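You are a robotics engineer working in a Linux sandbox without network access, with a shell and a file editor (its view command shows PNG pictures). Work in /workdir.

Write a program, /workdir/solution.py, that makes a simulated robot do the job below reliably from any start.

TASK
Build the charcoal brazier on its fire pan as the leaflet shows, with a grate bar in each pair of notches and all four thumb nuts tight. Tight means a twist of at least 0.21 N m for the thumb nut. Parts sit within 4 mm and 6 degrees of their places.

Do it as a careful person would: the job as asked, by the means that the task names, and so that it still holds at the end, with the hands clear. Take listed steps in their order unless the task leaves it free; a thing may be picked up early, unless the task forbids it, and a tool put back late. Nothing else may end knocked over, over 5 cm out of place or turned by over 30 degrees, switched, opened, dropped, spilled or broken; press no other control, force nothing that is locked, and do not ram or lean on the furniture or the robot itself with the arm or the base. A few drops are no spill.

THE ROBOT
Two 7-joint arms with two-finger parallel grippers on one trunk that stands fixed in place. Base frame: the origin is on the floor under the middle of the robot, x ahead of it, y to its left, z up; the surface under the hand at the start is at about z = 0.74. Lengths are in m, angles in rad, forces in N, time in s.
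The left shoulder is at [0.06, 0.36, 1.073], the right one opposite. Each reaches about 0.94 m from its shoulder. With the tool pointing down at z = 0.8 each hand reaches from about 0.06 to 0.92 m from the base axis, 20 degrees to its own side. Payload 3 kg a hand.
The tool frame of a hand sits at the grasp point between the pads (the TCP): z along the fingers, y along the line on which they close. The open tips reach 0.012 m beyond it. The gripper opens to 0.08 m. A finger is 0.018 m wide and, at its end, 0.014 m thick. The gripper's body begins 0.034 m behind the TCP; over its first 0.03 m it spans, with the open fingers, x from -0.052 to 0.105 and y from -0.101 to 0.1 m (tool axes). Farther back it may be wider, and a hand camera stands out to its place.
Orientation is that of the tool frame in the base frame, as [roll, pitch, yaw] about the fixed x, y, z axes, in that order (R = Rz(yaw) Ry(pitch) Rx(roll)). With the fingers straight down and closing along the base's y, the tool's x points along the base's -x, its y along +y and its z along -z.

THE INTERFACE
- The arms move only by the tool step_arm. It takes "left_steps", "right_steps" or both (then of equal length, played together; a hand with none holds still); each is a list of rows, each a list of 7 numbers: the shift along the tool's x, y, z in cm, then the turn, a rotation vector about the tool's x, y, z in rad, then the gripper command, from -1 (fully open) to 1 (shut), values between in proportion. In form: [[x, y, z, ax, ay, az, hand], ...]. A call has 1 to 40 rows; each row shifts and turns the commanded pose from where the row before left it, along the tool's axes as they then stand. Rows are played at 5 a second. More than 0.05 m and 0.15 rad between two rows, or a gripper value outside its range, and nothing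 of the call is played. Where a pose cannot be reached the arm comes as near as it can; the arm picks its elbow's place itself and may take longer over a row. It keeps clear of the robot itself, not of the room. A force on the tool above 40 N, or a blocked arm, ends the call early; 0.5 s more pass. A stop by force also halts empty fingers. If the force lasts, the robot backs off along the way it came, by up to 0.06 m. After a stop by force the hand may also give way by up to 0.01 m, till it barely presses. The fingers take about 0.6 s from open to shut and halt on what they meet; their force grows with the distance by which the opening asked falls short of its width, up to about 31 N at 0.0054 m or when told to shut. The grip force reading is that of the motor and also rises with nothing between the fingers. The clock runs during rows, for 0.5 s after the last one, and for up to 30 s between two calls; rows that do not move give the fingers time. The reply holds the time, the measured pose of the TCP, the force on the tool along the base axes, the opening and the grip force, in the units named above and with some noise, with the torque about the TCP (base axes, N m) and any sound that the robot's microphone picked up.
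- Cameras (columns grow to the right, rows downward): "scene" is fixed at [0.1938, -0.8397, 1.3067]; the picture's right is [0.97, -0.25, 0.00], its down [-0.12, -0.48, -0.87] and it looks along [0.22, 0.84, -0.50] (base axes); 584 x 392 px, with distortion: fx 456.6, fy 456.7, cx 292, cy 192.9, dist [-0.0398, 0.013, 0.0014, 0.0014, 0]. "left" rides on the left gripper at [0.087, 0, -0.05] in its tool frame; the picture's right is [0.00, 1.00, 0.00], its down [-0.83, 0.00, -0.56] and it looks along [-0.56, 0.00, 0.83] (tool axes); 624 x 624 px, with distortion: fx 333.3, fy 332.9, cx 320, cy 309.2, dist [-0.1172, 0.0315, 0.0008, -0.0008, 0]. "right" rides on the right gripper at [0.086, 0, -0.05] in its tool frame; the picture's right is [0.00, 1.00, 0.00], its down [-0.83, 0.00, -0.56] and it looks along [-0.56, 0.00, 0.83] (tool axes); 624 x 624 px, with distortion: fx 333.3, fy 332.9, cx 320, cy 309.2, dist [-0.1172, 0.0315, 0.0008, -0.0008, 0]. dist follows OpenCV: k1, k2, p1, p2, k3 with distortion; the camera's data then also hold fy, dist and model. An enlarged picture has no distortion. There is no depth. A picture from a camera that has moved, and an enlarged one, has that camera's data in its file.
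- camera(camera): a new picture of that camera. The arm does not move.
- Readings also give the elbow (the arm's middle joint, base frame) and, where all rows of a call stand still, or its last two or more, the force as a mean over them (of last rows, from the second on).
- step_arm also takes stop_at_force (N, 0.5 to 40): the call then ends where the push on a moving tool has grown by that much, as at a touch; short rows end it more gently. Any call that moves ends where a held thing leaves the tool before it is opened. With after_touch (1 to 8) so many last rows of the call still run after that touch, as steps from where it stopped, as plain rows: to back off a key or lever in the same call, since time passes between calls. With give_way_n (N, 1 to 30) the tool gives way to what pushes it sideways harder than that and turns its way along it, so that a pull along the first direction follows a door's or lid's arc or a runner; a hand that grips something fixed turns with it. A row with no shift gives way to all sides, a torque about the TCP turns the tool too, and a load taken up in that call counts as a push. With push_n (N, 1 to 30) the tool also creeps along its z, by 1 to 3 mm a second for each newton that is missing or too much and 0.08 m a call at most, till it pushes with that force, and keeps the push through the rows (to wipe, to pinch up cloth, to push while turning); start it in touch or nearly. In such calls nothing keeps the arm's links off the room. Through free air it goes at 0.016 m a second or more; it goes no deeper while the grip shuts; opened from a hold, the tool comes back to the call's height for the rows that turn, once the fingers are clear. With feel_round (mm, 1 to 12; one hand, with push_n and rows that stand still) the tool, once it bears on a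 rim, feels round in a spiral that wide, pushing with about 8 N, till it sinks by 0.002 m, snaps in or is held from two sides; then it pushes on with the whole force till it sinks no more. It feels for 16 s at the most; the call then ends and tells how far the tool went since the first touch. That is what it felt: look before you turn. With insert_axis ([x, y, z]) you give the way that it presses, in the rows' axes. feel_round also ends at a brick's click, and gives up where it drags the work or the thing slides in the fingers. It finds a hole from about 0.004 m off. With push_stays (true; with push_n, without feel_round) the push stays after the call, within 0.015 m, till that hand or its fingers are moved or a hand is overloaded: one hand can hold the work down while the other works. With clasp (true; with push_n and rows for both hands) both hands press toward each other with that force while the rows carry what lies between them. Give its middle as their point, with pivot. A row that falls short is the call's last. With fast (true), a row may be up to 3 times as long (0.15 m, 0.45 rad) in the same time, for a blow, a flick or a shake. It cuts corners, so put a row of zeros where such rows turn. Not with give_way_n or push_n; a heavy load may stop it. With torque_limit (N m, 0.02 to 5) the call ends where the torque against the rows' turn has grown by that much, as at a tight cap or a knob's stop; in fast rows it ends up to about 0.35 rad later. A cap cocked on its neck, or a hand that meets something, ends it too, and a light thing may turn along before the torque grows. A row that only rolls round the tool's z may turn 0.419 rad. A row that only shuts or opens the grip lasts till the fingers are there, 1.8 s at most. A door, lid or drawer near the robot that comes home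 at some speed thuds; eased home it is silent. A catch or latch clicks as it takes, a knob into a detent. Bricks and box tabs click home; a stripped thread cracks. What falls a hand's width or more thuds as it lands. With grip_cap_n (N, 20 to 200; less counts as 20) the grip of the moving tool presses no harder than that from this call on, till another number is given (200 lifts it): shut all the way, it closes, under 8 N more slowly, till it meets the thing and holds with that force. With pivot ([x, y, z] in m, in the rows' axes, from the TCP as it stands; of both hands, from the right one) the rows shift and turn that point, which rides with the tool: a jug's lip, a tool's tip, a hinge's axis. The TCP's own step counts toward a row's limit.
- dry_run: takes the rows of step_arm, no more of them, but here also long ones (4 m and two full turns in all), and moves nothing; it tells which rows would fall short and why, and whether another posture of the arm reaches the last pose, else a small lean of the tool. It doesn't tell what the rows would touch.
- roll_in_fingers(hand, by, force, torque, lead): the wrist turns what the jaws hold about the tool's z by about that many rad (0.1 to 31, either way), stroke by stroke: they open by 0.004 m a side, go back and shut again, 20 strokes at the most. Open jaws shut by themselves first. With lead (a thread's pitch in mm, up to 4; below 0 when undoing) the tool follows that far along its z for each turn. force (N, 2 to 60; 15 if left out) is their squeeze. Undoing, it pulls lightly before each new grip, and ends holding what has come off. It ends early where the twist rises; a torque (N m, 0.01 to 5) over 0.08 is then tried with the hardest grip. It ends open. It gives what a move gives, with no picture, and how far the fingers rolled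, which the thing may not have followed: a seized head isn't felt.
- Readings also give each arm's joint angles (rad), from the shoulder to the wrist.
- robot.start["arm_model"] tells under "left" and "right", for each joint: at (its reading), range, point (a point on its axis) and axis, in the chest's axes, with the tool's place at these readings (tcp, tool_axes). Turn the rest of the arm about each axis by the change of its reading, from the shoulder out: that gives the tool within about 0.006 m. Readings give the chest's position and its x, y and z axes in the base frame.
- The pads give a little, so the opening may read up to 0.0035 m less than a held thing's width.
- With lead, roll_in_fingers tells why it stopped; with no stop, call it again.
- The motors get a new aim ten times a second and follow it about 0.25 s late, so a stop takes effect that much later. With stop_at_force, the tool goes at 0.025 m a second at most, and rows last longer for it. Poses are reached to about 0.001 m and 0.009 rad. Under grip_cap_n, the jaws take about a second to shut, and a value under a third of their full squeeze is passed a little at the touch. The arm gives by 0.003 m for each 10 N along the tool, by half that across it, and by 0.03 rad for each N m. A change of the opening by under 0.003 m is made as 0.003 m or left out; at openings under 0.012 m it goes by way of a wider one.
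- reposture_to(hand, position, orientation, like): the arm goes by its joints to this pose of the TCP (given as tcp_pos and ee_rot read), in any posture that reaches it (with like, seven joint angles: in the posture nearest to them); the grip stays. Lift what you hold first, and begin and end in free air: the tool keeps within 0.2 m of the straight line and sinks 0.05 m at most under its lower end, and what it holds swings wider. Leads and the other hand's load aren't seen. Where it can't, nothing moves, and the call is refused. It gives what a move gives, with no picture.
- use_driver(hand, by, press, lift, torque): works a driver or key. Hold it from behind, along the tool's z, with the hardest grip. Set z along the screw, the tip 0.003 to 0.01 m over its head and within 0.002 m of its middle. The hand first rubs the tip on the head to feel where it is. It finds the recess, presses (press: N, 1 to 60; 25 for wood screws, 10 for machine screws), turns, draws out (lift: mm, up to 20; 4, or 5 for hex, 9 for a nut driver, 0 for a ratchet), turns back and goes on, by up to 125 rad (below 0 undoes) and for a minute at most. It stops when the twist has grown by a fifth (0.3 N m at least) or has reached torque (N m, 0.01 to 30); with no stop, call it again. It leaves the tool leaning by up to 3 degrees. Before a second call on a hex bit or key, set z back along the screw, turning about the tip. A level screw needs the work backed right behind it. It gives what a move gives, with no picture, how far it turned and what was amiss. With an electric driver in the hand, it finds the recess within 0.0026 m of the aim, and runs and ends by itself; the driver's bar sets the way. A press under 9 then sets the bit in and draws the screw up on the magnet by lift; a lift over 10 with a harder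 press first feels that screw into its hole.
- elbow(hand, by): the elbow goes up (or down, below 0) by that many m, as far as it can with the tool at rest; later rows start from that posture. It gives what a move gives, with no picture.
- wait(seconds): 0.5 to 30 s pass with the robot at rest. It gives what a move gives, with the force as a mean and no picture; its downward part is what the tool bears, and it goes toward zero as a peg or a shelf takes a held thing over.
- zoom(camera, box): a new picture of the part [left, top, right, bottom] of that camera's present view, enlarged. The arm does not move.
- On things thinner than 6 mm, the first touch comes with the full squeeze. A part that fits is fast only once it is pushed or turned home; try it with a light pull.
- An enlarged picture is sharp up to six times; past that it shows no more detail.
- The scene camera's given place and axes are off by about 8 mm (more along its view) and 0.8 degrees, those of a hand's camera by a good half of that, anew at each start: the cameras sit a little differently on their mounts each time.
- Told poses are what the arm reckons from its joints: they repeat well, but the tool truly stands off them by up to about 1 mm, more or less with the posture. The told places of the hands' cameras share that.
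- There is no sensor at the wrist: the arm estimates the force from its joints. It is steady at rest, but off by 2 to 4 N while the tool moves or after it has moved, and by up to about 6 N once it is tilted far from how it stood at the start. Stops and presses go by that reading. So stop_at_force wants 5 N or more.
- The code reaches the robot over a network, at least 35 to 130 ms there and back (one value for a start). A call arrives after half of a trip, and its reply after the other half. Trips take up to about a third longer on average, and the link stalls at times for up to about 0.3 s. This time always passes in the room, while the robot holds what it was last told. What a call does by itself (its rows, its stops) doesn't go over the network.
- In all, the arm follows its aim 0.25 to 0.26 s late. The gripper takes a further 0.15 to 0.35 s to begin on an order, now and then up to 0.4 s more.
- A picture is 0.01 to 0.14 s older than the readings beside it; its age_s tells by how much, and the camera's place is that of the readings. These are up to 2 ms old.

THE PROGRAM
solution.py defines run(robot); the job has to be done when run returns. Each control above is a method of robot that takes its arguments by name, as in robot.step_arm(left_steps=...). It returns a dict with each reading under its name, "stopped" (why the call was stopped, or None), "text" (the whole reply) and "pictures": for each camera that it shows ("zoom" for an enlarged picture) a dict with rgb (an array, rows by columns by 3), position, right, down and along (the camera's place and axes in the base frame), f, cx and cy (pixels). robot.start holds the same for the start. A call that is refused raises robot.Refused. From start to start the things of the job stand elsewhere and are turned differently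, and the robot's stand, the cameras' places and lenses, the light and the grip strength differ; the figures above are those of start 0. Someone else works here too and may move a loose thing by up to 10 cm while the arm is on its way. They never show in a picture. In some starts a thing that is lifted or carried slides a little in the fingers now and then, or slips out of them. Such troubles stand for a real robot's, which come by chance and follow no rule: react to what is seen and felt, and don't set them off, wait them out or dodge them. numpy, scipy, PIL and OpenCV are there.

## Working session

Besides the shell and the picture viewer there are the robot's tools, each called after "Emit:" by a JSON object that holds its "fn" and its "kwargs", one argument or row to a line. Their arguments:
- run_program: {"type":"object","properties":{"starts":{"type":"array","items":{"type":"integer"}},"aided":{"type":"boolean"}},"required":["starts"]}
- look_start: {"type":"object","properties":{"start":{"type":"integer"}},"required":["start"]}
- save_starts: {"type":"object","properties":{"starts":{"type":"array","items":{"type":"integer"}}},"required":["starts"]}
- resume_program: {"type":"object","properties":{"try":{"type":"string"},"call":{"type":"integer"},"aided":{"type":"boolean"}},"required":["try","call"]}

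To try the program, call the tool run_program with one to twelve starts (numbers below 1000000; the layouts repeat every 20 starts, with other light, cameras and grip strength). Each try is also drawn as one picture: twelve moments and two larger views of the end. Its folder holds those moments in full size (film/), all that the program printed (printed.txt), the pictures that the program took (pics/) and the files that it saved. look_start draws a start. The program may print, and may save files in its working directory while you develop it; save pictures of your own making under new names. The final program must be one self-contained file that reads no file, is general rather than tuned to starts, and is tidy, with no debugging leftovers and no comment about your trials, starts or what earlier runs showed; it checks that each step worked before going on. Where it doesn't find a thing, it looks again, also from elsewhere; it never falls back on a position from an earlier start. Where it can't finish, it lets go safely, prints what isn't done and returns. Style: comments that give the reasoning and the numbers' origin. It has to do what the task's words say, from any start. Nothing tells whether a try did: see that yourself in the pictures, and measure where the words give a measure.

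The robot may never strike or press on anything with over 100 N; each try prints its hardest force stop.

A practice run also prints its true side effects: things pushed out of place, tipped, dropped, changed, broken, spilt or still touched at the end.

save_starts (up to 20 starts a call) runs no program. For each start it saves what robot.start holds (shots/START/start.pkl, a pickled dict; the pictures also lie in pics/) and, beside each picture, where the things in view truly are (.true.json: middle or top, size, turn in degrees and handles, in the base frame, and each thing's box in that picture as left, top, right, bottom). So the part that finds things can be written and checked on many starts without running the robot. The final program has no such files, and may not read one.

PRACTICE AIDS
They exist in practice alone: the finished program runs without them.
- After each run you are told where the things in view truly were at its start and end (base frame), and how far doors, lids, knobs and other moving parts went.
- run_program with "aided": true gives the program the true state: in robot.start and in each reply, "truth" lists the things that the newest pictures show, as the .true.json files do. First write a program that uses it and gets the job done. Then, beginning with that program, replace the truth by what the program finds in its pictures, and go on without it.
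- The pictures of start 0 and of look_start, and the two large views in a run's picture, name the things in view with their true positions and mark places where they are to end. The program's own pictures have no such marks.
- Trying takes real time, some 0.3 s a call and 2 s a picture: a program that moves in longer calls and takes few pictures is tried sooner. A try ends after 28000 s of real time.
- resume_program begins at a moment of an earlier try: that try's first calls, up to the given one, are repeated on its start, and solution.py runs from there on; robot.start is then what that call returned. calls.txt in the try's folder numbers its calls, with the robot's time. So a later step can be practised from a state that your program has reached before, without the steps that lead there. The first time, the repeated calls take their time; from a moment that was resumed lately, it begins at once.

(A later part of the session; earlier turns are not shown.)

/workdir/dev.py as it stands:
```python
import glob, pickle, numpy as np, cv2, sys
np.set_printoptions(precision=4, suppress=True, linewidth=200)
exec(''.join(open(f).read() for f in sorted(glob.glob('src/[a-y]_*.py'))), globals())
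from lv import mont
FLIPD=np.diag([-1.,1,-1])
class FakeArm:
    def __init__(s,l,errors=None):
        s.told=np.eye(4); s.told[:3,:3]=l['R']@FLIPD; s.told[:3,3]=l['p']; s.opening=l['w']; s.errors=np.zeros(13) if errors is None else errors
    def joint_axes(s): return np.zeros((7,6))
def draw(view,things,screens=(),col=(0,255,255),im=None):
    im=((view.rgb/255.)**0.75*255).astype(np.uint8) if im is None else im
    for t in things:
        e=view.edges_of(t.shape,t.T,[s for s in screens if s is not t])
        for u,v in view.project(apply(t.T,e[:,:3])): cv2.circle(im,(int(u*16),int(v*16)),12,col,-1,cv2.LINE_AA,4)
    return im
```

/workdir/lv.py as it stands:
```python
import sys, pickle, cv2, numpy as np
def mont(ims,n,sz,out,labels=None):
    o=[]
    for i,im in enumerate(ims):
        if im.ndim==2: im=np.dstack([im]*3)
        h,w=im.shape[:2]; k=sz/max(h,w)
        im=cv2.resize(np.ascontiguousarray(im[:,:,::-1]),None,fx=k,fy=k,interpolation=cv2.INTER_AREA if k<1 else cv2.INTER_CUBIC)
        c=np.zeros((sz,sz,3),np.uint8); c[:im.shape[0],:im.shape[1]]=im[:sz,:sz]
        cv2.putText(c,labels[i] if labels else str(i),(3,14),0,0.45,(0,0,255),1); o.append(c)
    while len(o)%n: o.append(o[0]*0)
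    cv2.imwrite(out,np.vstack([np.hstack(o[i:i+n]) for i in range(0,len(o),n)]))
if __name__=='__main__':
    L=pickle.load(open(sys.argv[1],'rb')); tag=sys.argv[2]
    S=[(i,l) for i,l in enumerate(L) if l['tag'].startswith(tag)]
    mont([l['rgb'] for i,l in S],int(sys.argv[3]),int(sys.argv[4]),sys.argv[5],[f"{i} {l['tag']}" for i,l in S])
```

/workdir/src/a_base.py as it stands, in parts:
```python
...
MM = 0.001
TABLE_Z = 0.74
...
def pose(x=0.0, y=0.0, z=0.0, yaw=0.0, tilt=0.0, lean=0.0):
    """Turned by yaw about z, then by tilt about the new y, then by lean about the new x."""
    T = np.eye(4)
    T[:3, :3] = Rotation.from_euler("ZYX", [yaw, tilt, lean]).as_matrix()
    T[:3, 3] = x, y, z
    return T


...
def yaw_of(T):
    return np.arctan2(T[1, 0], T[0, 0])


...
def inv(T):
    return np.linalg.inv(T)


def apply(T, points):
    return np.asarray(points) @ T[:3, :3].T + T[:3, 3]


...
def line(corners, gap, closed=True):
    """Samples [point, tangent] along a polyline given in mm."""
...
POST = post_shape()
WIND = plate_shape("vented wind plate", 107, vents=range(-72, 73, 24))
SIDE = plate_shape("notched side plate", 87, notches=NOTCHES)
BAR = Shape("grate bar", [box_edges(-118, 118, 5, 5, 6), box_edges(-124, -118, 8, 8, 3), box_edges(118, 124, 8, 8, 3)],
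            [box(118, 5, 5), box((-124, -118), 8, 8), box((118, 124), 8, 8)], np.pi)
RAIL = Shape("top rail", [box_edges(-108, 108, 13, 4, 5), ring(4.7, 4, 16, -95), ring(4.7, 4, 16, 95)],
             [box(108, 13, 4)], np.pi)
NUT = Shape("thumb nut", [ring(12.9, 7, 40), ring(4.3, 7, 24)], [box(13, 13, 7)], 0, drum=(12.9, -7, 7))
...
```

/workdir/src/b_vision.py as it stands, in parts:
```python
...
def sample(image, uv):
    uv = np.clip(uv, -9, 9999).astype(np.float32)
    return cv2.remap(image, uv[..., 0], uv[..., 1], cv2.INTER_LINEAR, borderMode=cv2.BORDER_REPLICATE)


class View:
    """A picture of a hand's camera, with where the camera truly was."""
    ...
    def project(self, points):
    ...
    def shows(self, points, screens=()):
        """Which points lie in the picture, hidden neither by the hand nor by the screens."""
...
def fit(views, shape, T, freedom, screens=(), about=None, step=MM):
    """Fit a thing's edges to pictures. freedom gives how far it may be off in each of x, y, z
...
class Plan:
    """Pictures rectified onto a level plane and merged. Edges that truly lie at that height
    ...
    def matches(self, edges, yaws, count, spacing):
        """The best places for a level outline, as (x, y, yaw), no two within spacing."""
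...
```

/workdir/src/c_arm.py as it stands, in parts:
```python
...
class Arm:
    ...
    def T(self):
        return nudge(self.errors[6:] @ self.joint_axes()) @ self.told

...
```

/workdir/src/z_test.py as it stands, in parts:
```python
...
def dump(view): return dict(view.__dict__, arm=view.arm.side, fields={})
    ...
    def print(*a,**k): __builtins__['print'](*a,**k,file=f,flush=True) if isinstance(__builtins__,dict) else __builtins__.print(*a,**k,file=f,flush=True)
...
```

Emit:
{"fn": "run_program", "kwargs": {
  "starts": [0,1,2,3,4,5,6,7,8,9,13,14],
  "aided": true
}}

```text
start 0: the program ran to its end; ended at 105 s after 123 calls; force stops 0; side effects: none; picture: runs/009_start0/film.png
truly, at the start (base frame, m): grooved post middle [0.567, 0.14, 0.785], turned 36.0 degrees; grate bar middle [0.229, 0.398, 0.748], turned -96.0 degrees; grooved post middle [0.301, -0.309, 0.785], turned -7.0 degrees; grate bar middle [0.291, 0.395, 0.748], turned -95.0 degrees; grooved post middle [0.252, -0.365, 0.785], turned 140.0 degrees; grate bar middle [0.352, 0.353, 0.748], turned -90.0 degrees; grooved post middle [0.335, -0.214, 0.785], turned -68.0 degrees; grate bar middle [0.394, 0.363, 0.748], turned -89.0 degrees; vented wind plate middle [0.498, -0.237, 0.791], turned -81.0 degrees; notched side plate middle [0.409, -0.25, 0.791], turned -81.0 degrees; top rail middle [0.443, 0.331, 0.744], turned -94.0 degrees; vented wind plate middle [0.543, -0.23, 0.791], turned -81.0 degrees; notched side plate middle [0.454, -0.243, 0.791], turned -81.0 degrees; top rail middle [0.513, 0.37, 0.744], turned -79.0 degrees; thumb nut middle [0.572, 0.034, 0.747], turned 57.0 degrees; thumb nut middle [0.335, -0.141, 0.747], turned 145.0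 degrees
truly, at the end (base frame, m): grooved post middle [0.567, 0.14, 0.785], turned 36.0 degrees; grate bar middle [0.229, 0.398, 0.748], turned -96.0 degrees; grooved post middle [0.301, -0.309, 0.785], turned -7.0 degrees; grate bar middle [0.291, 0.395, 0.748], turned -95.0 degrees; grooved post middle [0.252, -0.365, 0.785], turned 140.0 degrees; grate bar middle [0.352, 0.353, 0.748], turned -90.0 degrees; grooved post middle [0.335, -0.214, 0.785], turned -68.0 degrees; grate bar middle [0.394, 0.363, 0.748], turned -89.0 degrees; vented wind plate middle [0.498, -0.237, 0.791], turned -81.0 degrees; notched side plate middle [0.409, -0.25, 0.791], turned -81.0 degrees; top rail middle [0.443, 0.331, 0.744], turned -94.0 degrees; vented wind plate middle [0.543, -0.23, 0.791], turned -81.0 degrees; notched side plate middle [0.454, -0.243, 0.791], turned -81.0 degrees; top rail middle [0.513, 0.37, 0.744], turned -79.0 degrees; thumb nut middle [0.572, 0.034, 0.747], turned 57.0 degrees; thumb nut middle [0.335, -0.141, 0.747], turned 145.0 degrees

start 1: the program ran to its end; ended at 114 s after 127 calls; force stops 0; side effects: none; picture: runs/009_start1/film.png
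truly, at the start (base frame, m): grooved post middle [0.4, -0.129, 0.785], turned -32.0 degrees; grate bar middle [0.293, 0.426, 0.748], turned -84.0 degrees; grooved post middle [0.393, -0.263, 0.785], turned 95.0 degrees; grate bar middle [0.338, 0.405, 0.748], turned -90.0 degrees; grooved post middle [0.406, -0.359, 0.785], turned -45.0 degrees; grate bar middle [0.387, 0.39, 0.748], turned 93.0 degrees; grooved post middle [0.313, -0.241, 0.785], turned -63.0 degrees; grate bar middle [0.43, 0.422, 0.748], turned -88.0 degrees; vented wind plate middle [0.556, -0.218, 0.791], turned -89.0 degrees; notched side plate middle [0.466, -0.219, 0.791], turned -89.0 degrees; top rail middle [0.478, 0.408, 0.744], turned -94.0 degrees; vented wind plate middle [0.601, -0.217, 0.791], turned -89.0 degrees; notched side plate middle [0.511, -0.218, 0.791], turned -89.0 degrees; top rail middle [0.654, 0.467, 0.744], turned 142.0 degrees; thumb nut middle [0.602, 0.273, 0.747], turned -60.0 degrees; thumb nut middle [0.601, 0.119, 0.747], turned -126.0 degrees
truly, at the end (base frame, m): grooved post middle [0.4, -0.129, 0.785], turned -32.0 degrees; grate bar middle [0.293, 0.426, 0.748], turned -84.0 degrees; grooved post middle [0.393, -0.263, 0.785], turned 95.0 degrees; grate bar middle [0.338, 0.405, 0.748], turned -90.0 degrees; grooved post middle [0.406, -0.359, 0.785], turned -45.0 degrees; grate bar middle [0.387, 0.39, 0.748], turned 93.0 degrees; grooved post middle [0.313, -0.241, 0.785], turned -63.0 degrees; grate bar middle [0.43, 0.422, 0.748], turned -88.0 degrees; vented wind plate middle [0.556, -0.218, 0.791], turned -89.0 degrees; notched side plate middle [0.466, -0.219, 0.791], turned -89.0 degrees; top rail middle [0.478, 0.408, 0.744], turned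 -94.0 degrees; vented wind plate middle [0.601, -0.217, 0.791], turned -89.0 degrees; notched side plate middle [0.511, -0.218, 0.791], turned -89.0 degrees; top rail middle [0.654, 0.467, 0.744], turned 142.0 degrees; thumb nut middle [0.602, 0.273, 0.747], turned -60.0 degrees; thumb nut middle [0.327, -0.345, 0.747], turned -171.0 degrees

start 2: the program ran to its end; ended at 109 s after 127 calls; force stops 0; side effects: none; picture: runs/009_start2/film.png
truly, at the start (base frame, m): grooved post middle [0.337, -0.088, 0.785], turned -106.0 degrees; grate bar middle [0.35, 0.335, 0.748], turned -92.0 degrees; grooved post middle [0.413, -0.272, 0.785], turned 150.0 degrees; grate bar middle [0.388, 0.31, 0.748], turned -90.0 degrees; grooved post middle [0.41, -0.398, 0.785], turned -93.0 degrees; grate bar middle [0.435, 0.292, 0.748], turned -95.0 degrees; grooved post middle [0.412, -0.331, 0.785], turned -23.0 degrees; grate bar middle [0.497, 0.341, 0.748], turned -93.0 degrees; vented wind plate middle [0.587, -0.276, 0.791], turned -80.0 degrees; notched side plate middle [0.499, -0.292, 0.791], turned -80.0 degrees; top rail middle [0.547, 0.311, 0.744], turned -91.0 degrees; vented wind plate middle [0.632, -0.268, 0.791], turned -80.0 degrees; notched side plate middle [0.543, -0.284, 0.791], turned -80.0 degrees; top rail middle [0.617, 0.414, 0.744], turned -86.0 degrees; thumb nut middle [0.787, 0.329, 0.747], turned -12.0 degrees; thumb nut middle [0.531, -0.16, 0.747], turned 148.0 degrees
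truly, at the end (base frame, m): grooved post middle [0.337, -0.088, 0.785], turned -106.0 degrees; grate bar middle [0.35, 0.335, 0.748], turned -92.0 degrees; grooved post middle [0.413, -0.272, 0.785], turned 150.0 degrees; grate bar middle [0.388, 0.31, 0.748], turned -90.0 degrees; grooved post middle [0.41, -0.398, 0.785], turned -93.0 degrees; grate bar middle [0.435, 0.292, 0.748], turned -95.0 degrees; grooved post middle [0.412, -0.331, 0.785], turned -23.0 degrees; grate bar middle [0.497, 0.341, 0.748], turned -93.0 degrees; vented wind plate middle [0.587, -0.276, 0.791], turned -80.0 degrees; notched side plate middle [0.499, -0.292, 0.791], turned -80.0 degrees; top rail middle [0.547, 0.311, 0.744], turned -91.0 degrees; vented wind plate middle [0.632, -0.268, 0.791], turned -80.0 degrees; notched side plate middle [0.543, -0.284, 0.791], turned -80.0 degrees; top rail middle [0.617, 0.414, 0.744], turned -86.0 degrees; thumb nut middle [0.787, 0.329, 0.747], turned -12.0 degrees; thumb nut middle [0.531, -0.16, 0.747], turned 148.0 degrees

start 3: the program ran to its end; ended at 116 s after 127 calls; force stops 0; side effects: none; picture: runs/009_start3/film.png
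truly, at the start (base frame, m): grooved post middle [0.674, -0.196, 0.785], turned -89.0 degrees; grate bar middle [0.277, 0.466, 0.748], turned -90.0 degrees; grooved post middle [0.45, -0.109, 0.785], turned 99.0 degrees; grate bar middle [0.339, 0.411, 0.748], turned -95.0 degrees; grooved post middle [0.384, -0.115, 0.785], turned -60.0 degrees; grate bar middle [0.391, 0.359, 0.748], turned -94.0 degrees; grooved post middle [0.454, -0.452, 0.785], turned -132.0 degrees; grate bar middle [0.441, 0.366, 0.748], turned -85.0 degrees; vented wind plate middle [0.494, -0.262, 0.791], turned -78.0 degrees; notched side plate middle [0.407, -0.282, 0.791], turned -78.0 degrees; top rail middle [0.493, 0.425, 0.744], turned 88.0 degrees; vented wind plate middle [0.538, -0.252, 0.791], turned -78.0 degrees; notched side plate middle [0.45, -0.272, 0.791], turned -78.0 degrees; top rail middle [0.56, 0.385, 0.744], turned -86.0 degrees; thumb nut middle [0.568, 0.238, 0.747], turned 118.0 degrees; thumb nut middle [0.598, 0.027, 0.747], turned -62.0 degrees
truly, at the end (base frame, m): grooved post middle [0.674, -0.196, 0.785], turned -89.0 degrees; grate bar middle [0.277, 0.466, 0.748], turned -90.0 degrees; grooved post middle [0.45, -0.109, 0.785], turned 99.0 degrees; grate bar middle [0.339, 0.411, 0.748], turned -95.0 degrees; grooved post middle [0.384, -0.115, 0.785], turned -60.0 degrees; grate bar middle [0.391, 0.359, 0.748], turned -94.0 degrees; grooved post middle [0.454, -0.452, 0.785], turned -132.0 degrees; grate bar middle [0.441, 0.366, 0.748], turned -85.0 degrees; vented wind plate middle [0.494, -0.262, 0.791], turned -78.0 degrees; notched side plate middle [0.407, -0.282, 0.791], turned -78.0 degrees; top rail middle [0.493, 0.425, 0.744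], turned 88.0 degrees; vented wind plate middle [0.538, -0.252, 0.791], turned -78.0 degrees; notched side plate middle [0.45, -0.272, 0.791], turned -78.0 degrees; top rail middle [0.56, 0.385, 0.744], turned -86.0 degrees; thumb nut middle [0.568, 0.238, 0.747], turned 118.0 degrees; thumb nut middle [0.598, 0.027, 0.747], turned -62.0 degrees

start 4: the program ran to its end; ended at 102 s after 123 calls; force stops 0; side effects: none; picture: runs/009_start4/film.png
truly, at the start (base frame, m): grooved post middle [0.312, -0.047, 0.785], turned 172.0 degrees; grate bar middle [0.223, 0.329, 0.748], turned -86.0 degrees; grooved post middle [0.261, -0.038, 0.785], turned 156.0 degrees; grate bar middle [0.281, 0.478, 0.748], turned -88.0 degrees; grooved post middle [0.249, 0.04, 0.785], turned 54.0 degrees; grate bar middle [0.335, 0.468, 0.748], turned -88.0 degrees; grooved post middle [0.417, -0.268, 0.785], turned -62.0 degrees; grate bar middle [0.38, 0.438, 0.748], turned -87.0 degrees; vented wind plate middle [0.508, -0.132, 0.791], turned -114.0 degrees; notched side plate middle [0.426, -0.095, 0.791], turned -114.0 degrees; top rail middle [0.435, 0.573, 0.744], turned -88.0 degrees; vented wind plate middle [0.549, -0.151, 0.791], turned -114.0 degrees; notched side plate middle [0.467, -0.114, 0.791], turned -114.0 degrees; top rail middle [0.637, 0.548, 0.744], turned -22.0 degrees; thumb nut middle [0.479, 0.374, 0.747], turned -45.0 degrees; thumb nut middle [0.33, -0.233, 0.747], turned -57.0 degrees
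truly, at the end (base frame, m): grooved post middle [0.312, -0.047, 0.785], turned 172.0 degrees; grate bar middle [0.223, 0.329, 0.748], turned -86.0 degrees; grooved post middle [0.261, -0.038, 0.785], turned 156.0 degrees; grate bar middle [0.281, 0.478, 0.748], turned -88.0 degrees; grooved post middle [0.249, 0.04, 0.785], turned 54.0 degrees; grate bar middle [0.335, 0.468, 0.748], turned -88.0 degrees; grooved post middle [0.417, -0.268, 0.785], turned -62.0 degrees; grate bar middle [0.38, 0.438, 0.748], turned -87.0 degrees; vented wind plate middle [0.508, -0.132, 0.791], turned -114.0 degrees; notched side plate middle [0.426, -0.095, 0.791], turned -114.0 degrees; top rail middle [0.435, 0.573, 0.744], turned -88.0 degrees; vented wind plate middle [0.549, -0.151, 0.791], turned -114.0 degrees; notched side plate middle [0.467, -0.114, 0.791], turned -114.0 degrees; top rail middle [0.637, 0.548, 0.744], turned -22.0 degrees; thumb nut middle [0.479, 0.374, 0.747], turned -45.0 degrees; thumb nut middle [0.33, -0.233, 0.747], turned -57.0 degrees

start 5: the program ran to its end; ended at 104 s after 127 calls; force stops 0; side effects: none; picture: runs/009_start5/film.png
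truly, at the start (base frame, m): grooved post middle [0.349, -0.117, 0.785], turned 87.0 degrees; grate bar middle [0.322, 0.281, 0.748], turned -88.0 degrees; grooved post middle [0.422, -0.331, 0.785], turned -154.0 degrees; grate bar middle [0.38, 0.36, 0.748], turned -93.0 degrees; grooved post middle [0.324, -0.339, 0.785], turned 4.0 degrees; grate bar middle [0.433, 0.35, 0.748], turned 85.0 degrees; grooved post middle [0.484, -0.108, 0.785], turned 143.0 degrees; grate bar middle [0.486, 0.346, 0.748], turned -89.0 degrees; vented wind plate middle [0.606, -0.285, 0.791], turned -114.0 degrees; notched side plate middle [0.523, -0.249, 0.791], turned -114.0 degrees; top rail middle [0.528, 0.364, 0.744], turned -91.0 degrees; vented wind plate middle [0.647, -0.303, 0.791], turned -114.0 degrees; notched side plate middle [0.564, -0.267, 0.791], turned -114.0 degrees; top rail middle [0.59, 0.357, 0.744], turned -87.0 degrees; thumb nut middle [0.72, 0.428, 0.747], turned -19.0 degrees; thumb nut middle [0.331, 0.057, 0.747], turned -144.0 degrees
truly, at the end (base frame, m): grate bar middle [0.322, 0.281, 0.748], turned -88.0 degrees; grooved post middle [0.422, -0.331, 0.785], turned -154.0 degrees; grate bar middle [0.38, 0.36, 0.748], turned -93.0 degrees; grooved post middle [0.324, -0.339, 0.785], turned 4.0 degrees; grate bar middle [0.433, 0.35, 0.748], turned 85.0 degrees; grooved post middle [0.484, -0.108, 0.785], turned 143.0 degrees; grate bar middle [0.486, 0.346, 0.748], turned -89.0 degrees; vented wind plate middle [0.606, -0.285, 0.791], turned -114.0 degrees; notched side plate middle [0.523, -0.249, 0.791], turned -114.0 degrees; top rail middle [0.528, 0.364, 0.744], turned -91.0 degrees; vented wind plate middle [0.647, -0.303, 0.791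], turned -114.0 degrees; notched side plate middle [0.564, -0.267, 0.791], turned -114.0 degrees; top rail middle [0.59, 0.357, 0.744], turned -87.0 degrees; thumb nut middle [0.72, 0.428, 0.747], turned -19.0 degrees; thumb nut middle [0.331, 0.057, 0.747], turned -144.0 degrees; thumb nut middle [0.75, 0.354, 0.747], turned -61.0 degrees

start 6: the program ran to its end; ended at 107 s after 127 calls; force stops 0; side effects: none; picture: runs/009_start6/film.png
truly, at the start (base frame, m): grooved post middle [0.26, -0.298, 0.785], turned 150.0 degrees; grate bar middle [0.225, 0.128, 0.748], turned -85.0 degrees; grooved post middle [0.239, -0.388, 0.785], turned -40.0 degrees; grate bar middle [0.284, 0.306, 0.748], turned -92.0 degrees; grooved post middle [0.391, -0.428, 0.785], turned 98.0 degrees; grate bar middle [0.324, 0.29, 0.748], turned -92.0 degrees; grooved post middle [0.549, -0.458, 0.785], turned 18.0 degrees; grate bar middle [0.369, 0.296, 0.748], turned -89.0 degrees; vented wind plate middle [0.477, -0.313, 0.791], turned -98.0 degrees; notched side plate middle [0.388, -0.301, 0.791], turned -98.0 degrees; top rail middle [0.433, 0.245, 0.744], turned -92.0 degrees; vented wind plate middle [0.522, -0.319, 0.791], turned -98.0 degrees; notched side plate middle [0.432, -0.307, 0.791], turned -98.0 degrees; top rail middle [0.537, 0.359, 0.744], turned 60.0 degrees; thumb nut middle [0.531, 0.161, 0.747], turned 156.0 degrees; thumb nut middle [0.33, -0.54, 0.747], turned 109.0 degrees
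truly, at the end (base frame, m): grooved post middle [0.26, -0.298, 0.785], turned 150.0 degrees; grate bar middle [0.225, 0.128, 0.748], turned -85.0 degrees; grooved post middle [0.239, -0.388, 0.785], turned -40.0 degrees; grate bar middle [0.284, 0.306, 0.748], turned -92.0 degrees; grooved post middle [0.391, -0.428, 0.785], turned 98.0 degrees; grate bar middle [0.324, 0.29, 0.748], turned -92.0 degrees; grooved post middle [0.549, -0.458, 0.785], turned 18.0 degrees; grate bar middle [0.369, 0.296, 0.748], turned -89.0 degrees; vented wind plate middle [0.477, -0.313, 0.791], turned -98.0 degrees; notched side plate middle [0.388, -0.301, 0.791], turned -98.0 degrees; top rail middle [0.433, 0.245, 0.744], turned -92.0 degrees; vented wind plate middle [0.522, -0.319, 0.791], turned -98.0 degrees; notched side plate middle [0.432, -0.307, 0.791], turned -98.0 degrees; top rail middle [0.537, 0.359, 0.744], turned 60.0 degrees; thumb nut middle [0.531, 0.161, 0.747], turned 156.0 degrees; thumb nut middle [0.33, -0.54, 0.747], turned 109.0 degrees

start 7: the program ran to its end; ended at 103 s after 127 calls; force stops 0; side effects: none; picture: runs/009_start7/film.png
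truly, at the start (base frame, m): grooved post middle [0.313, -0.106, 0.785], turned -143.0 degrees; grate bar middle [0.277, 0.419, 0.748], turned -99.0 degrees; grooved post middle [0.397, -0.1, 0.785], turned -41.0 degrees; grate bar middle [0.338, 0.438, 0.748], turned -92.0 degrees; grooved post middle [0.529, -0.35, 0.785], turned -8.0 degrees; grate bar middle [0.377, 0.431, 0.748], turned -92.0 degrees; grooved post middle [0.41, -0.205, 0.785], turned -152.0 degrees; grate bar middle [0.437, 0.388, 0.748], turned -91.0 degrees; vented wind plate middle [0.572, -0.178, 0.791], turned -75.0 degrees; notched side plate middle [0.485, -0.201, 0.791], turned -75.0 degrees; top rail middle [0.488, 0.46, 0.744], turned -84.0 degrees; vented wind plate middle [0.616, -0.167, 0.791], turned -75.0 degrees; notched side plate middle [0.529, -0.19, 0.791], turned -75.0 degrees; top rail middle [0.561, 0.398, 0.744], turned -89.0 degrees; thumb nut middle [0.612, 0.304, 0.747], turned -12.0 degrees; thumb nut middle [0.412, -0.274, 0.747], turned -179.0 degrees
truly, at the end (base frame, m): grooved post middle [0.313, -0.106, 0.785], turned -143.0 degrees; grate bar middle [0.277, 0.419, 0.748], turned -99.0 degrees; grooved post middle [0.397, -0.1, 0.785], turned -41.0 degrees; grate bar middle [0.338, 0.438, 0.748], turned -92.0 degrees; grooved post middle [0.529, -0.35, 0.785], turned -8.0 degrees; grate bar middle [0.377, 0.431, 0.748], turned -92.0 degrees; grooved post middle [0.41, -0.205, 0.785], turned -152.0 degrees; grate bar middle [0.437, 0.388, 0.748], turned -91.0 degrees; vented wind plate middle [0.572, -0.178, 0.791], turned -75.0 degrees; notched side plate middle [0.485, -0.201, 0.791], turned -75.0 degrees; top rail middle [0.488, 0.46, 0.744],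 turned -84.0 degrees; vented wind plate middle [0.616, -0.167, 0.791], turned -75.0 degrees; notched side plate middle [0.529, -0.19, 0.791], turned -75.0 degrees; top rail middle [0.561, 0.398, 0.744], turned -89.0 degrees; thumb nut middle [0.612, 0.304, 0.747], turned -12.0 degrees; thumb nut middle [0.412, -0.274, 0.747], turned -179.0 degrees

start 8: the program ran to its end; ended at 104 s after 127 calls; force stops 0; side effects: none; picture: runs/009_start8/film.png
truly, at the start (base frame, m): grooved post middle [0.415, -0.207, 0.785], turned 125.0 degrees; grate bar middle [0.339, 0.314, 0.748], turned -89.0 degrees; grooved post middle [0.434, -0.459, 0.785], turned 117.0 degrees; grate bar middle [0.381, 0.329, 0.748], turned -90.0 degrees; grooved post middle [0.461, -0.377, 0.785], turned 169.0 degrees; grate bar middle [0.42, 0.348, 0.748], turned -90.0 degrees; grooved post middle [0.327, -0.305, 0.785], turned 152.0 degrees; grate bar middle [0.476, 0.295, 0.748], turned -93.0 degrees; vented wind plate middle [0.6, -0.297, 0.791], turned -89.0 degrees; notched side plate middle [0.51, -0.298, 0.791], turned -89.0 degrees; top rail middle [0.555, 0.346, 0.744], turned -77.0 degrees; vented wind plate middle [0.645, -0.296, 0.791], turned -89.0 degrees; notched side plate middle [0.555, -0.297, 0.791], turned -89.0 degrees; top rail middle [0.801, 0.316, 0.744], turned -166.0 degrees; thumb nut middle [0.672, 0.18, 0.747], turned 148.0 degrees; thumb nut middle [0.358, -0.17, 0.747], turned -39.0 degrees
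truly, at the end (base frame, m): grooved post middle [0.415, -0.207, 0.785], turned 125.0 degrees; grate bar middle [0.339, 0.314, 0.748], turned -89.0 degrees; grooved post middle [0.434, -0.459, 0.785], turned 117.0 degrees; grate bar middle [0.381, 0.329, 0.748], turned -90.0 degrees; grooved post middle [0.461, -0.377, 0.785], turned 169.0 degrees; grate bar middle [0.42, 0.348, 0.748], turned -90.0 degrees; grooved post middle [0.327, -0.305, 0.785], turned 152.0 degrees; grate bar middle [0.476, 0.295, 0.748], turned -93.0 degrees; vented wind plate middle [0.6, -0.297, 0.791], turned -89.0 degrees; notched side plate middle [0.51, -0.298, 0.791], turned -89.0 degrees; top rail middle [0.555, 0.346, 0.744], turned -77.0 degrees; vented wind plate middle [0.645, -0.296, 0.791], turned -89.0 degrees; notched side plate middle [0.555, -0.297, 0.791], turned -89.0 degrees; top rail middle [0.801, 0.316, 0.744], turned -166.0 degrees; thumb nut middle [0.672, 0.18, 0.747], turned 148.0 degrees; thumb nut middle [0.358, -0.17, 0.747], turned -39.0 degrees

start 9: the program ran to its end; ended at 105 s after 127 calls; force stops 0; side effects: none; picture: runs/009_start9/film.png
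truly, at the start (base frame, m): grooved post middle [0.447, -0.385, 0.785], turned 76.0 degrees; grate bar middle [0.285, 0.333, 0.748], turned -89.0 degrees; grooved post middle [0.509, -0.446, 0.785], turned 139.0 degrees; grate bar middle [0.331, 0.285, 0.748], turned -94.0 degrees; grooved post middle [0.36, -0.237, 0.785], turned -110.0 degrees; grate bar middle [0.383, 0.331, 0.748], turned -89.0 degrees; grooved post middle [0.375, -0.289, 0.785], turned -157.0 degrees; grate bar middle [0.427, 0.324, 0.748], turned -90.0 degrees; vented wind plate middle [0.584, -0.274, 0.791], turned -88.0 degrees; notched side plate middle [0.494, -0.277, 0.791], turned -88.0 degrees; top rail middle [0.498, 0.337, 0.744], turned -89.0 degrees; vented wind plate middle [0.629, -0.273, 0.791], turned -88.0 degrees; notched side plate middle [0.539, -0.276, 0.791], turned -88.0 degrees; top rail middle [0.557, 0.34, 0.744], turned -88.0 degrees; thumb nut middle [0.666, 0.156, 0.747], turned 89.0 degrees; thumb nut middle [0.337, -0.374, 0.747], turned 153.0 degrees
truly, at the end (base frame, m): grooved post middle [0.447, -0.385, 0.785], turned 76.0 degrees; grate bar middle [0.285, 0.333, 0.748], turned -89.0 degrees; grooved post middle [0.509, -0.446, 0.785], turned 139.0 degrees; grate bar middle [0.331, 0.285, 0.748], turned -94.0 degrees; grooved post middle [0.36, -0.237, 0.785], turned -110.0 degrees; grate bar middle [0.383, 0.331, 0.748], turned -89.0 degrees; grooved post middle [0.375, -0.289, 0.785], turned -157.0 degrees; grate bar middle [0.427, 0.324, 0.748], turned -90.0 degrees; vented wind plate middle [0.584, -0.274, 0.791], turned -88.0 degrees; notched side plate middle [0.494, -0.277, 0.791], turned -88.0 degrees; top rail middle [0.498, 0.337, 0.744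], turned -89.0 degrees; vented wind plate middle [0.629, -0.273, 0.791], turned -88.0 degrees; notched side plate middle [0.539, -0.276, 0.791], turned -88.0 degrees; top rail middle [0.557, 0.34, 0.744], turned -88.0 degrees; thumb nut middle [0.666, 0.156, 0.747], turned 89.0 degrees; thumb nut middle [0.337, -0.374, 0.747], turned 153.0 degrees

start 13: the program ran to its end; ended at 103 s after 127 calls; force stops 0; side effects: none; picture: runs/009_start13/film.png
truly, at the start (base frame, m): grooved post middle [0.541, -0.424, 0.785], turned -24.0 degrees; grate bar middle [0.245, 0.259, 0.748], turned -86.0 degrees; grooved post middle [0.323, -0.416, 0.785], turned -91.0 degrees; grate bar middle [0.297, 0.302, 0.748], turned -87.0 degrees; grooved post middle [0.485, -0.401, 0.785], turned 146.0 degrees; grate bar middle [0.342, 0.298, 0.748], turned -92.0 degrees; grooved post middle [0.533, -0.281, 0.785], turned 175.0 degrees; grate bar middle [0.39, 0.298, 0.748], turned -91.0 degrees; vented wind plate middle [0.391, -0.258, 0.791], turned -97.0 degrees; notched side plate middle [0.301, -0.248, 0.791], turned -97.0 degrees; top rail middle [0.442, 0.305, 0.744], turned 89.0 degrees; vented wind plate middle [0.436, -0.263, 0.791], turned -97.0 degrees; notched side plate middle [0.346, -0.253, 0.791], turned -97.0 degrees; top rail middle [0.597, 0.362, 0.744], turned 88.0 degrees; thumb nut middle [0.58, -0.03, 0.747], turned 56.0 degrees; thumb nut middle [0.557, -0.13, 0.747], turned 19.0 degrees
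truly, at the end (base frame, m): grooved post middle [0.541, -0.424, 0.785], turned -24.0 degrees; grate bar middle [0.245, 0.259, 0.748], turned -86.0 degrees; grooved post middle [0.323, -0.416, 0.785], turned -91.0 degrees; grate bar middle [0.297, 0.302, 0.748], turned -87.0 degrees; grooved post middle [0.485, -0.401, 0.785], turned 146.0 degrees; grate bar middle [0.342, 0.298, 0.748], turned -92.0 degrees; grooved post middle [0.533, -0.281, 0.785], turned 175.0 degrees; grate bar middle [0.39, 0.298, 0.748], turned -91.0 degrees; vented wind plate middle [0.391, -0.258, 0.791], turned -97.0 degrees; notched side plate middle [0.301, -0.248, 0.791], turned -97.0 degrees; top rail middle [0.442, 0.305, 0.744], turned 89.0 degrees; vented wind plate middle [0.436, -0.263, 0.791], turned -97.0 degrees; notched side plate middle [0.346, -0.253, 0.791], turned -97.0 degrees; top rail middle [0.597, 0.362, 0.744], turned 88.0 degrees; thumb nut middle [0.58, -0.03, 0.747], turned 56.0 degrees; thumb nut middle [0.557, -0.13, 0.747], turned 19.0 degrees

start 14: the program ran to its end; ended at 113 s after 127 calls; force stops 0; side effects: none; picture: runs/009_start14/film.png
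truly, at the start (base frame, m): grooved post middle [0.227, -0.201, 0.785], turned 144.0 degrees; grate bar middle [0.238, 0.266, 0.748], turned -78.0 degrees; grooved post middle [0.37, -0.237, 0.785], turned -11.0 degrees; grate bar middle [0.298, 0.374, 0.748], turned 88.0 degrees; grooved post middle [0.562, -0.136, 0.785], turned 11.0 degrees; grate bar middle [0.338, 0.308, 0.748], turned -88.0 degrees; grooved post middle [0.308, -0.337, 0.785], turned -158.0 degrees; grate bar middle [0.384, 0.286, 0.748], turned 87.0 degrees; vented wind plate middle [0.562, -0.319, 0.791], turned -106.0 degrees; notched side plate middle [0.476, -0.294, 0.791], turned -106.0 degrees; top rail middle [0.439, 0.328, 0.744], turned -87.0 degrees; vented wind plate middle [0.606, -0.331, 0.791], turned -106.0 degrees; notched side plate middle [0.519, -0.306, 0.791], turned -106.0 degrees; top rail middle [0.535, 0.303, 0.744], turned -89.0 degrees; thumb nut middle [0.552, 0.078, 0.747], turned -84.0 degrees; thumb nut middle [0.475, -0.165, 0.747], turned -71.0 degrees
truly, at the end (base frame, m): grooved post middle [0.227, -0.201, 0.785], turned 144.0 degrees; grate bar middle [0.238, 0.266, 0.748], turned -78.0 degrees; grooved post middle [0.37, -0.237, 0.785], turned -11.0 degrees; grate bar middle [0.298, 0.374, 0.748], turned 88.0 degrees; grooved post middle [0.562, -0.136, 0.785], turned 11.0 degrees; grate bar middle [0.338, 0.308, 0.748], turned -88.0 degrees; grooved post middle [0.308, -0.337, 0.785], turned -158.0 degrees; grate bar middle [0.384, 0.286, 0.748], turned 87.0 degrees; vented wind plate middle [0.562, -0.319, 0.791], turned -106.0 degrees; notched side plate middle [0.476, -0.294, 0.791], turned -106.0 degrees; top rail middle [0.439, 0.328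, 0.744], turned -87.0 degrees; vented wind plate middle [0.606, -0.331, 0.791], turned -106.0 degrees; notched side plate middle [0.519, -0.306, 0.791], turned -106.0 degrees; top rail middle [0.535, 0.303, 0.744], turned -89.0 degrees; thumb nut middle [0.552, 0.078, 0.747], turned -84.0 degrees; thumb nut middle [0.475, -0.165, 0.747], turned -71.0 degrees
```

```bash
cd /workdir && cat >> dev.py <<'E'
def undump(d):
    v=View.__new__(View); v.__dict__.update(d); v.fields={}; return v
def load(s):
    f=glob.glob(f'runs/009_start{s}/log.pkl')+glob.glob(f'runs/007_start{s}/log.pkl')
    o=pickle.load(open(f[0],'rb'))
    return [undump(d) for d in o['survey']], o
def ray(v,uv):
    p=cv2.undistortPoints(np.array([[uv]],float),np.array([[v.f[0],0,v.centre[0]],[0,v.f[1],v.centre[1]],[0,0,1]]),None if v.dist is None else np.array(v.dist))[0,0]
    d=v.T[:3,:3]@np.r_[p,1]; return v.eye,d/np.linalg.norm(d)
def tri(obs):
    A=0;b=0
    for v,uv in obs:
        e,d=ray(v,uv); M=np.eye(3)-np.outer(d,d); A=A+M; b=b+M@e
    return np.linalg.solve(A,b)
def onz(v,uv,z):
    e,d=ray(v,uv); return e+d*(z-e[2])/d[2]
STARTS=[0,1,2,3,4,5,6,7,8,9,11,12,13,14]
E
python3 - <<'E'
from dev import *
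for s in STARTS:
    V,o=load(s); print(s,[np.r_[o['cal'][k][2][:3,3],yaw_of(o['cal'][k][2])] for k in ('left','right')], len(o['cal']['left'][0]), len(o['cal']['right'][0]))
V,o=load(11); k=1.56
a=onz(V[0],(245*k,160*k),0.74); b=onz(V[4],(172*k,172*k),0.74); print(a,b,np.linalg.norm(a-b), onz(V[3],(98*k,153*k),0.74))
print(tri([(V[0],(273*k,331*k)),(V[4],(400*k,333*k))]))
print(tri([(V[4],(146*k,337*k)),(V[7],(376*k,327*k))]))
print(onz(V[3],(107*k,237*k),0.74))
E
```

```text
0 [array([ 0.3995,  0.0585,  0.74  , -0.0006]), array([ 0.3998,  0.0592,  0.74  , -0.001 ])] 23 24
1 [array([0.4497, 0.1116, 0.74  , 0.0009]), array([ 0.4504,  0.1107,  0.74  , -0.0006])] 24 24
2 [array([ 0.5002,  0.009 ,  0.74  , -0.0001]), array([ 0.5007,  0.0082,  0.74  , -0.002 ])] 24 24
3 [array([0.4498, 0.0612, 0.74  , 0.0006]), array([ 0.4504,  0.0607,  0.74  , -0.0014])] 24 24
4 [array([ 0.399 ,  0.1599,  0.74  , -0.001 ]), array([ 0.3999,  0.1607,  0.74  , -0.0009])] 23 24
5 [array([0.4993, 0.0606, 0.74  , 0.0017]), array([0.4996, 0.0608, 0.74  , 0.0002])] 24 24
6 [array([ 0.3995, -0.0392,  0.74  , -0.0013]), array([ 0.4013, -0.0406,  0.74  , -0.0014])] 24 24
7 [array([0.4502, 0.1106, 0.74  , 0.0008]), array([ 0.45  ,  0.1092,  0.74  , -0.0001])] 24 24
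8 [array([ 0.4999,  0.0083,  0.74  , -0.0015]), array([0.4993, 0.01  , 0.74  , 0.0008])] 24 24
9 [array([ 0.4492,  0.0084,  0.74  , -0.0009]), array([ 0.4492,  0.01  ,  0.74  , -0.0006])] 24 24
11 [array([ 0.3994,  0.0592,  0.74  , -0.0009]), array([0.3993, 0.0603, 0.74  , 0.    ])] 24 24
12 [array([ 0.3994,  0.1607,  0.74  , -0.0003]), array([ 0.3997,  0.1611,  0.74  , -0.0001])] 24 24
13 [array([0.4003, 0.0108, 0.74  , 0.0019]), array([ 0.4006,  0.0094,  0.74  , -0.0009])] 24 24
14 [array([0.4003, 0.0091, 0.74  , 0.0001]), array([0.3996, 0.009 , 0.74  , 0.0002])] 24 24
[0.6464 0.2819 0.74  ] [ 0.6406 -0.143   0.74  ] 0.4248621848365743 [0.6489 0.28   0.74  ]
[0.9509 0.33   0.8763]
[ 0.8114 -0.1498  0.9825]
[0.8374 0.2755 0.74  ]
```

```bash
cd /workdir && cat > t_det.py <<'E'
from dev import *
import time
def top(shape):
    e=shape.edges
    z={'grate bar':5*MM}.get(shape.name,shape.half[2])
    return z,e[(np.abs(e[:,5])<0.5)&(e[:,2]>z-1e-4)]
def colour(V,t):
    pts=t.shape.skin[t.shape.skin[:,2]>0]
    c=[]
    for v in V:
        p=apply(t.T,pts*[0.9,0.5,0.99]); p=p[v.shows(p)]
        if len(p)>3: c.append(np.median(sample(v.rgb,v.project(p)[None])[0],0))
    return np.array(c)
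REST={POST:45,WIND:51,SIDE:51,BAR:8,RAIL:4,NUT:7}
for s in map(int,sys.argv[1:]):
    V,o=load(s); out=[]
    for shape,name,n in ((POST,'grooved post',4),(NUT,'thumb nut',4),(BAR,'grate bar',4),(RAIL,'top rail',2),(WIND,'vented wind plate',2),(SIDE,'notched side plate',2)):
        t0=time.time()
        z,e=top(shape); zc=TABLE_Z+REST[shape]*MM; px=0.0015 if n==4 and shape is not BAR else 0.002
        P=Plan(V,zc+z,(0.15,-0.68),(0.92,0.75),px)
        yaws=np.arange(0,shape.period,1.3*px/shape.half[0]) if shape.period else [0]
        M=P.matches(e,yaws,n+4,np.maximum(shape.half[:2]*[1,1],0.006))
        row=[]
        for x,y,yaw,q in M:
            T,q2=fit(V,shape,pose(x,y,zc,yaw),[0.002,0.002,0,0,0,(0.002/shape.half[0] if shape.period else 0)],step=0.0015)
            tr=[np.linalg.norm(T[:3,3]-t['centre']) for t in o['truth'] if t['name']==name]
            d=min(tr)*1000
            row.append(f"{q:.2f}/{q2:.2f}"+(f"({d:.1f})" if d<8 else ""))
            out.append((shape.name,T,q,q2,d))
        print(s,name[:8],' '.join(row),f'{time.time()-t0:.0f}s')
    pickle.dump(out,open(f'tmp/det{s}.pkl','wb'))
E
(python3 t_det.py 0 2 4 > tmp/a.txt & python3 t_det.py 1 3 11 > tmp/b.txt; wait); cat tmp/a.txt tmp/b.txt
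```

```text
0 grooved  0.62/0.77(0.5) 0.58/0.69(0.7) 0.57/0.67(2.7) 0.56/0.71(1.2) 0.29/0.13 0.27/0.12 0.27/0.06 0.26/0.15 2s
0 thumb nu 0.89/0.84 0.85/0.80(2.1) 0.83/0.77(0.8) 0.82/0.77 0.42/0.31 0.41/0.36 0.40/0.25 0.40/0.24 1s
0 grate ba 0.70/0.64(2.2) 0.70/0.69(1.8) 0.69/0.67(2.1) 0.66/0.51(7.8) 0.66/0.62(2.5) 0.64/0.50(7.9) 0.62/0.44 0.62/0.47 4s
0 top rail 0.87/0.82(1.5) 0.86/0.86(2.9) 0.59/0.55 0.58/0.47 0.57/0.55 0.53/0.45 3s
0 vented w 0.90/0.31 0.88/0.26 0.88/0.32 0.88/0.29 0.88/0.25 0.88/0.30 3s
0 notched  0.38/0.49(2.0) 0.35/0.46(1.0) 0.33/0.05 0.30/0.02 0.30/0.06 0.30/0.31 3s
2 grooved  0.55/0.66(1.6) 0.53/0.68(1.9) 0.51/0.67(2.0) 0.50/0.65(1.8) 0.26/0.07 0.26/0.16 0.26/0.10 0.25/0.03 2s
2 thumb nu 0.84/0.77(2.0) 0.81/0.75 0.77/0.72 0.76/0.71(2.6) 0.48/0.29 0.43/0.31 0.42/0.32 0.40/0.26 1s
2 grate ba 0.73/0.68(1.8) 0.71/0.69(1.8) 0.69/0.69(1.4) 0.64/0.64(2.2) 0.54/0.31 0.52/0.30 0.51/0.41 0.50/0.31 4s
2 top rail 0.87/0.87(2.4) 0.84/0.85(2.3) 0.57/0.34 0.57/0.37 0.54/0.31 0.54/0.35 3s
2 vented w 0.90/0.22 0.88/0.22 0.88/0.21 0.88/0.34 0.88/0.29 0.88/0.19 3s
2 notched  0.31/0.09 0.30/0.36(1.5) 0.30/0.16 0.30/0.11 0.30/-0.02 0.29/0.24 3s
4 grooved  0.57/0.70(0.9) 0.55/0.66(0.8) 0.54/0.73(1.0) 0.54/0.62(1.4) 0.28/0.11 0.26/0.04 0.25/0.08 0.25/0.03 2s
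4 thumb nu 0.88/0.85(1.3) 0.84/0.80 0.84/0.82(1.3) 0.82/0.75 0.49/0.37 0.48/0.38 0.45/0.29 0.38/0.18 1s
4 grate ba 0.75/0.75(1.4) 0.72/0.67(1.9) 0.72/0.76(1.1) 0.72/0.75(0.9) 0.68/0.64(7.4) 0.68/0.57 0.63/0.48(6.1) 0.60/0.46 4s
4 top rail 0.89/0.90(1.6) 0.89/0.89(1.8) 0.60/0.48 0.54/0.61 0.53/0.66 0.52/0.53 3s
4 vented w 0.90/0.32 0.88/0.35 0.88/0.31 0.87/0.25 0.87/0.13 0.87/0.46 3s
4 notched  0.37/0.45(1.1) 0.32/0.41(0.3) 0.30/0.06 0.30/0.45 0.30/0.11 0.29/0.05 3s
1 grooved  0.56/0.67(0.9) 0.56/0.71(0.1) 0.56/0.64(0.6) 0.52/0.62(0.5) 0.29/0.06 0.28/0.07 0.27/0.07 0.26/0.12 2s
1 thumb nu 0.91/0.83 0.79/0.74(1.1) 0.79/0.76 0.76/0.71(1.0) 0.47/0.37 0.44/0.39 0.42/0.31 0.42/0.27 1s
1 grate ba 0.76/0.68(1.4) 0.74/0.70(2.1) 0.73/0.70(2.0) 0.73/0.65(1.8) 0.64/0.48(6.5) 0.61/0.48 0.57/0.35 0.57/0.45(6.1) 4s
1 top rail 0.89/0.86(2.1) 0.88/0.84(1.9) 0.59/0.53 0.58/0.50 0.58/0.50 0.57/0.57 3s
1 vented w 0.89/0.26 0.89/0.21 0.88/0.25 0.87/0.28 0.86/0.70 0.85/0.27 3s
1 notched  0.33/0.16 0.33/0.47(0.7) 0.30/0.11 0.30/0.00 0.29/0.37(0.6) 0.29/0.05 3s
3 grooved  0.59/0.72(0.4) 0.56/0.69(0.4) 0.54/0.68(0.3) 0.49/0.63(0.9) 0.27/0.10 0.27/0.02 0.25/0.06 0.25/0.20 2s
3 thumb nu 0.84/0.82 0.80/0.76(0.9) 0.79/0.73 0.78/0.66(0.7) 0.53/0.38 0.42/0.28 0.40/0.30 0.40/0.38 1s
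3 grate ba 0.73/0.74(1.0) 0.72/0.67(0.8) 0.72/0.66(1.2) 0.70/0.64(1.1) 0.67/0.62 0.65/0.59 0.62/0.52 0.61/0.50 4s
3 top rail 0.88/0.84(0.8) 0.84/0.83(1.0) 0.60/0.58 0.56/0.32 0.55/0.48 0.55/0.35 4s
3 vented w 0.88/0.22 0.87/0.38 0.87/0.23 0.87/0.19 0.86/0.22 0.86/0.18 4s
3 notched  0.37/0.48(0.5) 0.33/0.53(0.8) 0.31/0.03 0.30/0.20 0.30/-0.00 0.29/0.04 3s
11 grooved  0.59/0.60(1.4) 0.51/0.59(0.4) 0.49/0.62(1.8) 0.45/0.62(1.2) 0.27/0.04 0.27/0.14 0.25/0.10 0.25/0.15 2s
11 thumb nu 0.86/0.79 0.85/0.79(1.7) 0.84/0.80(0.7) 0.83/0.78 0.48/0.36 0.39/0.25 0.39/0.36 0.39/0.31 1s
11 grate ba 0.73/0.73(0.6) 0.72/0.66(1.3) 0.71/0.66(0.9) 0.68/0.62(1.1) 0.62/0.40 0.60/0.34 0.58/0.39 0.55/0.33 4s
11 top rail 0.87/0.85(1.5) 0.83/0.85(1.5) 0.55/0.57 0.55/0.48 0.54/0.48 0.52/0.41 3s
11 vented w 0.89/0.29 0.89/0.22 0.89/0.22 0.89/0.20 0.89/0.18 0.89/0.45 3s
11 notched  0.36/0.36(1.2) 0.36/0.39(0.4) 0.34/0.04 0.32/0.30 0.30/0.04 0.30/0.01 3s
```

```bash
cd /workdir && python3 - <<'E'
from dev import *
ims=[]
for s in (11,1,4,13):
    V,o=load(s)
    P=[t for t in o['truth'] if 'plate' in t['name']]
    c=np.mean([t['centre'] for t in P],0); R=pose(c[0],c[1],0.762,np.radians(P[0]['yaw']))
    g=np.arange(-0.13,0.13,0.26/520); X,Y=np.meshgrid(g,g); pts=apply(R,np.dstack([X,Y,0*X]))
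    for v in sorted(V[4:],key=lambda v:abs(apply(inv(R),v.eye)[1]))[:2]:
        im=((sample(v.rgb,v.project(pts))/255.)**0.6*255).astype(np.uint8)
        for k in range(-12,13,2):
            cv2.line(im,(260+k*20,0),(260+k*20,6),(0,255,255)); cv2.line(im,(0,260+k*20),(6,260+k*20),(0,255,255))
        ims.append(im)
mont(ims,4,400,'tmp/rack.png')
E
```

```text
(no output)
```

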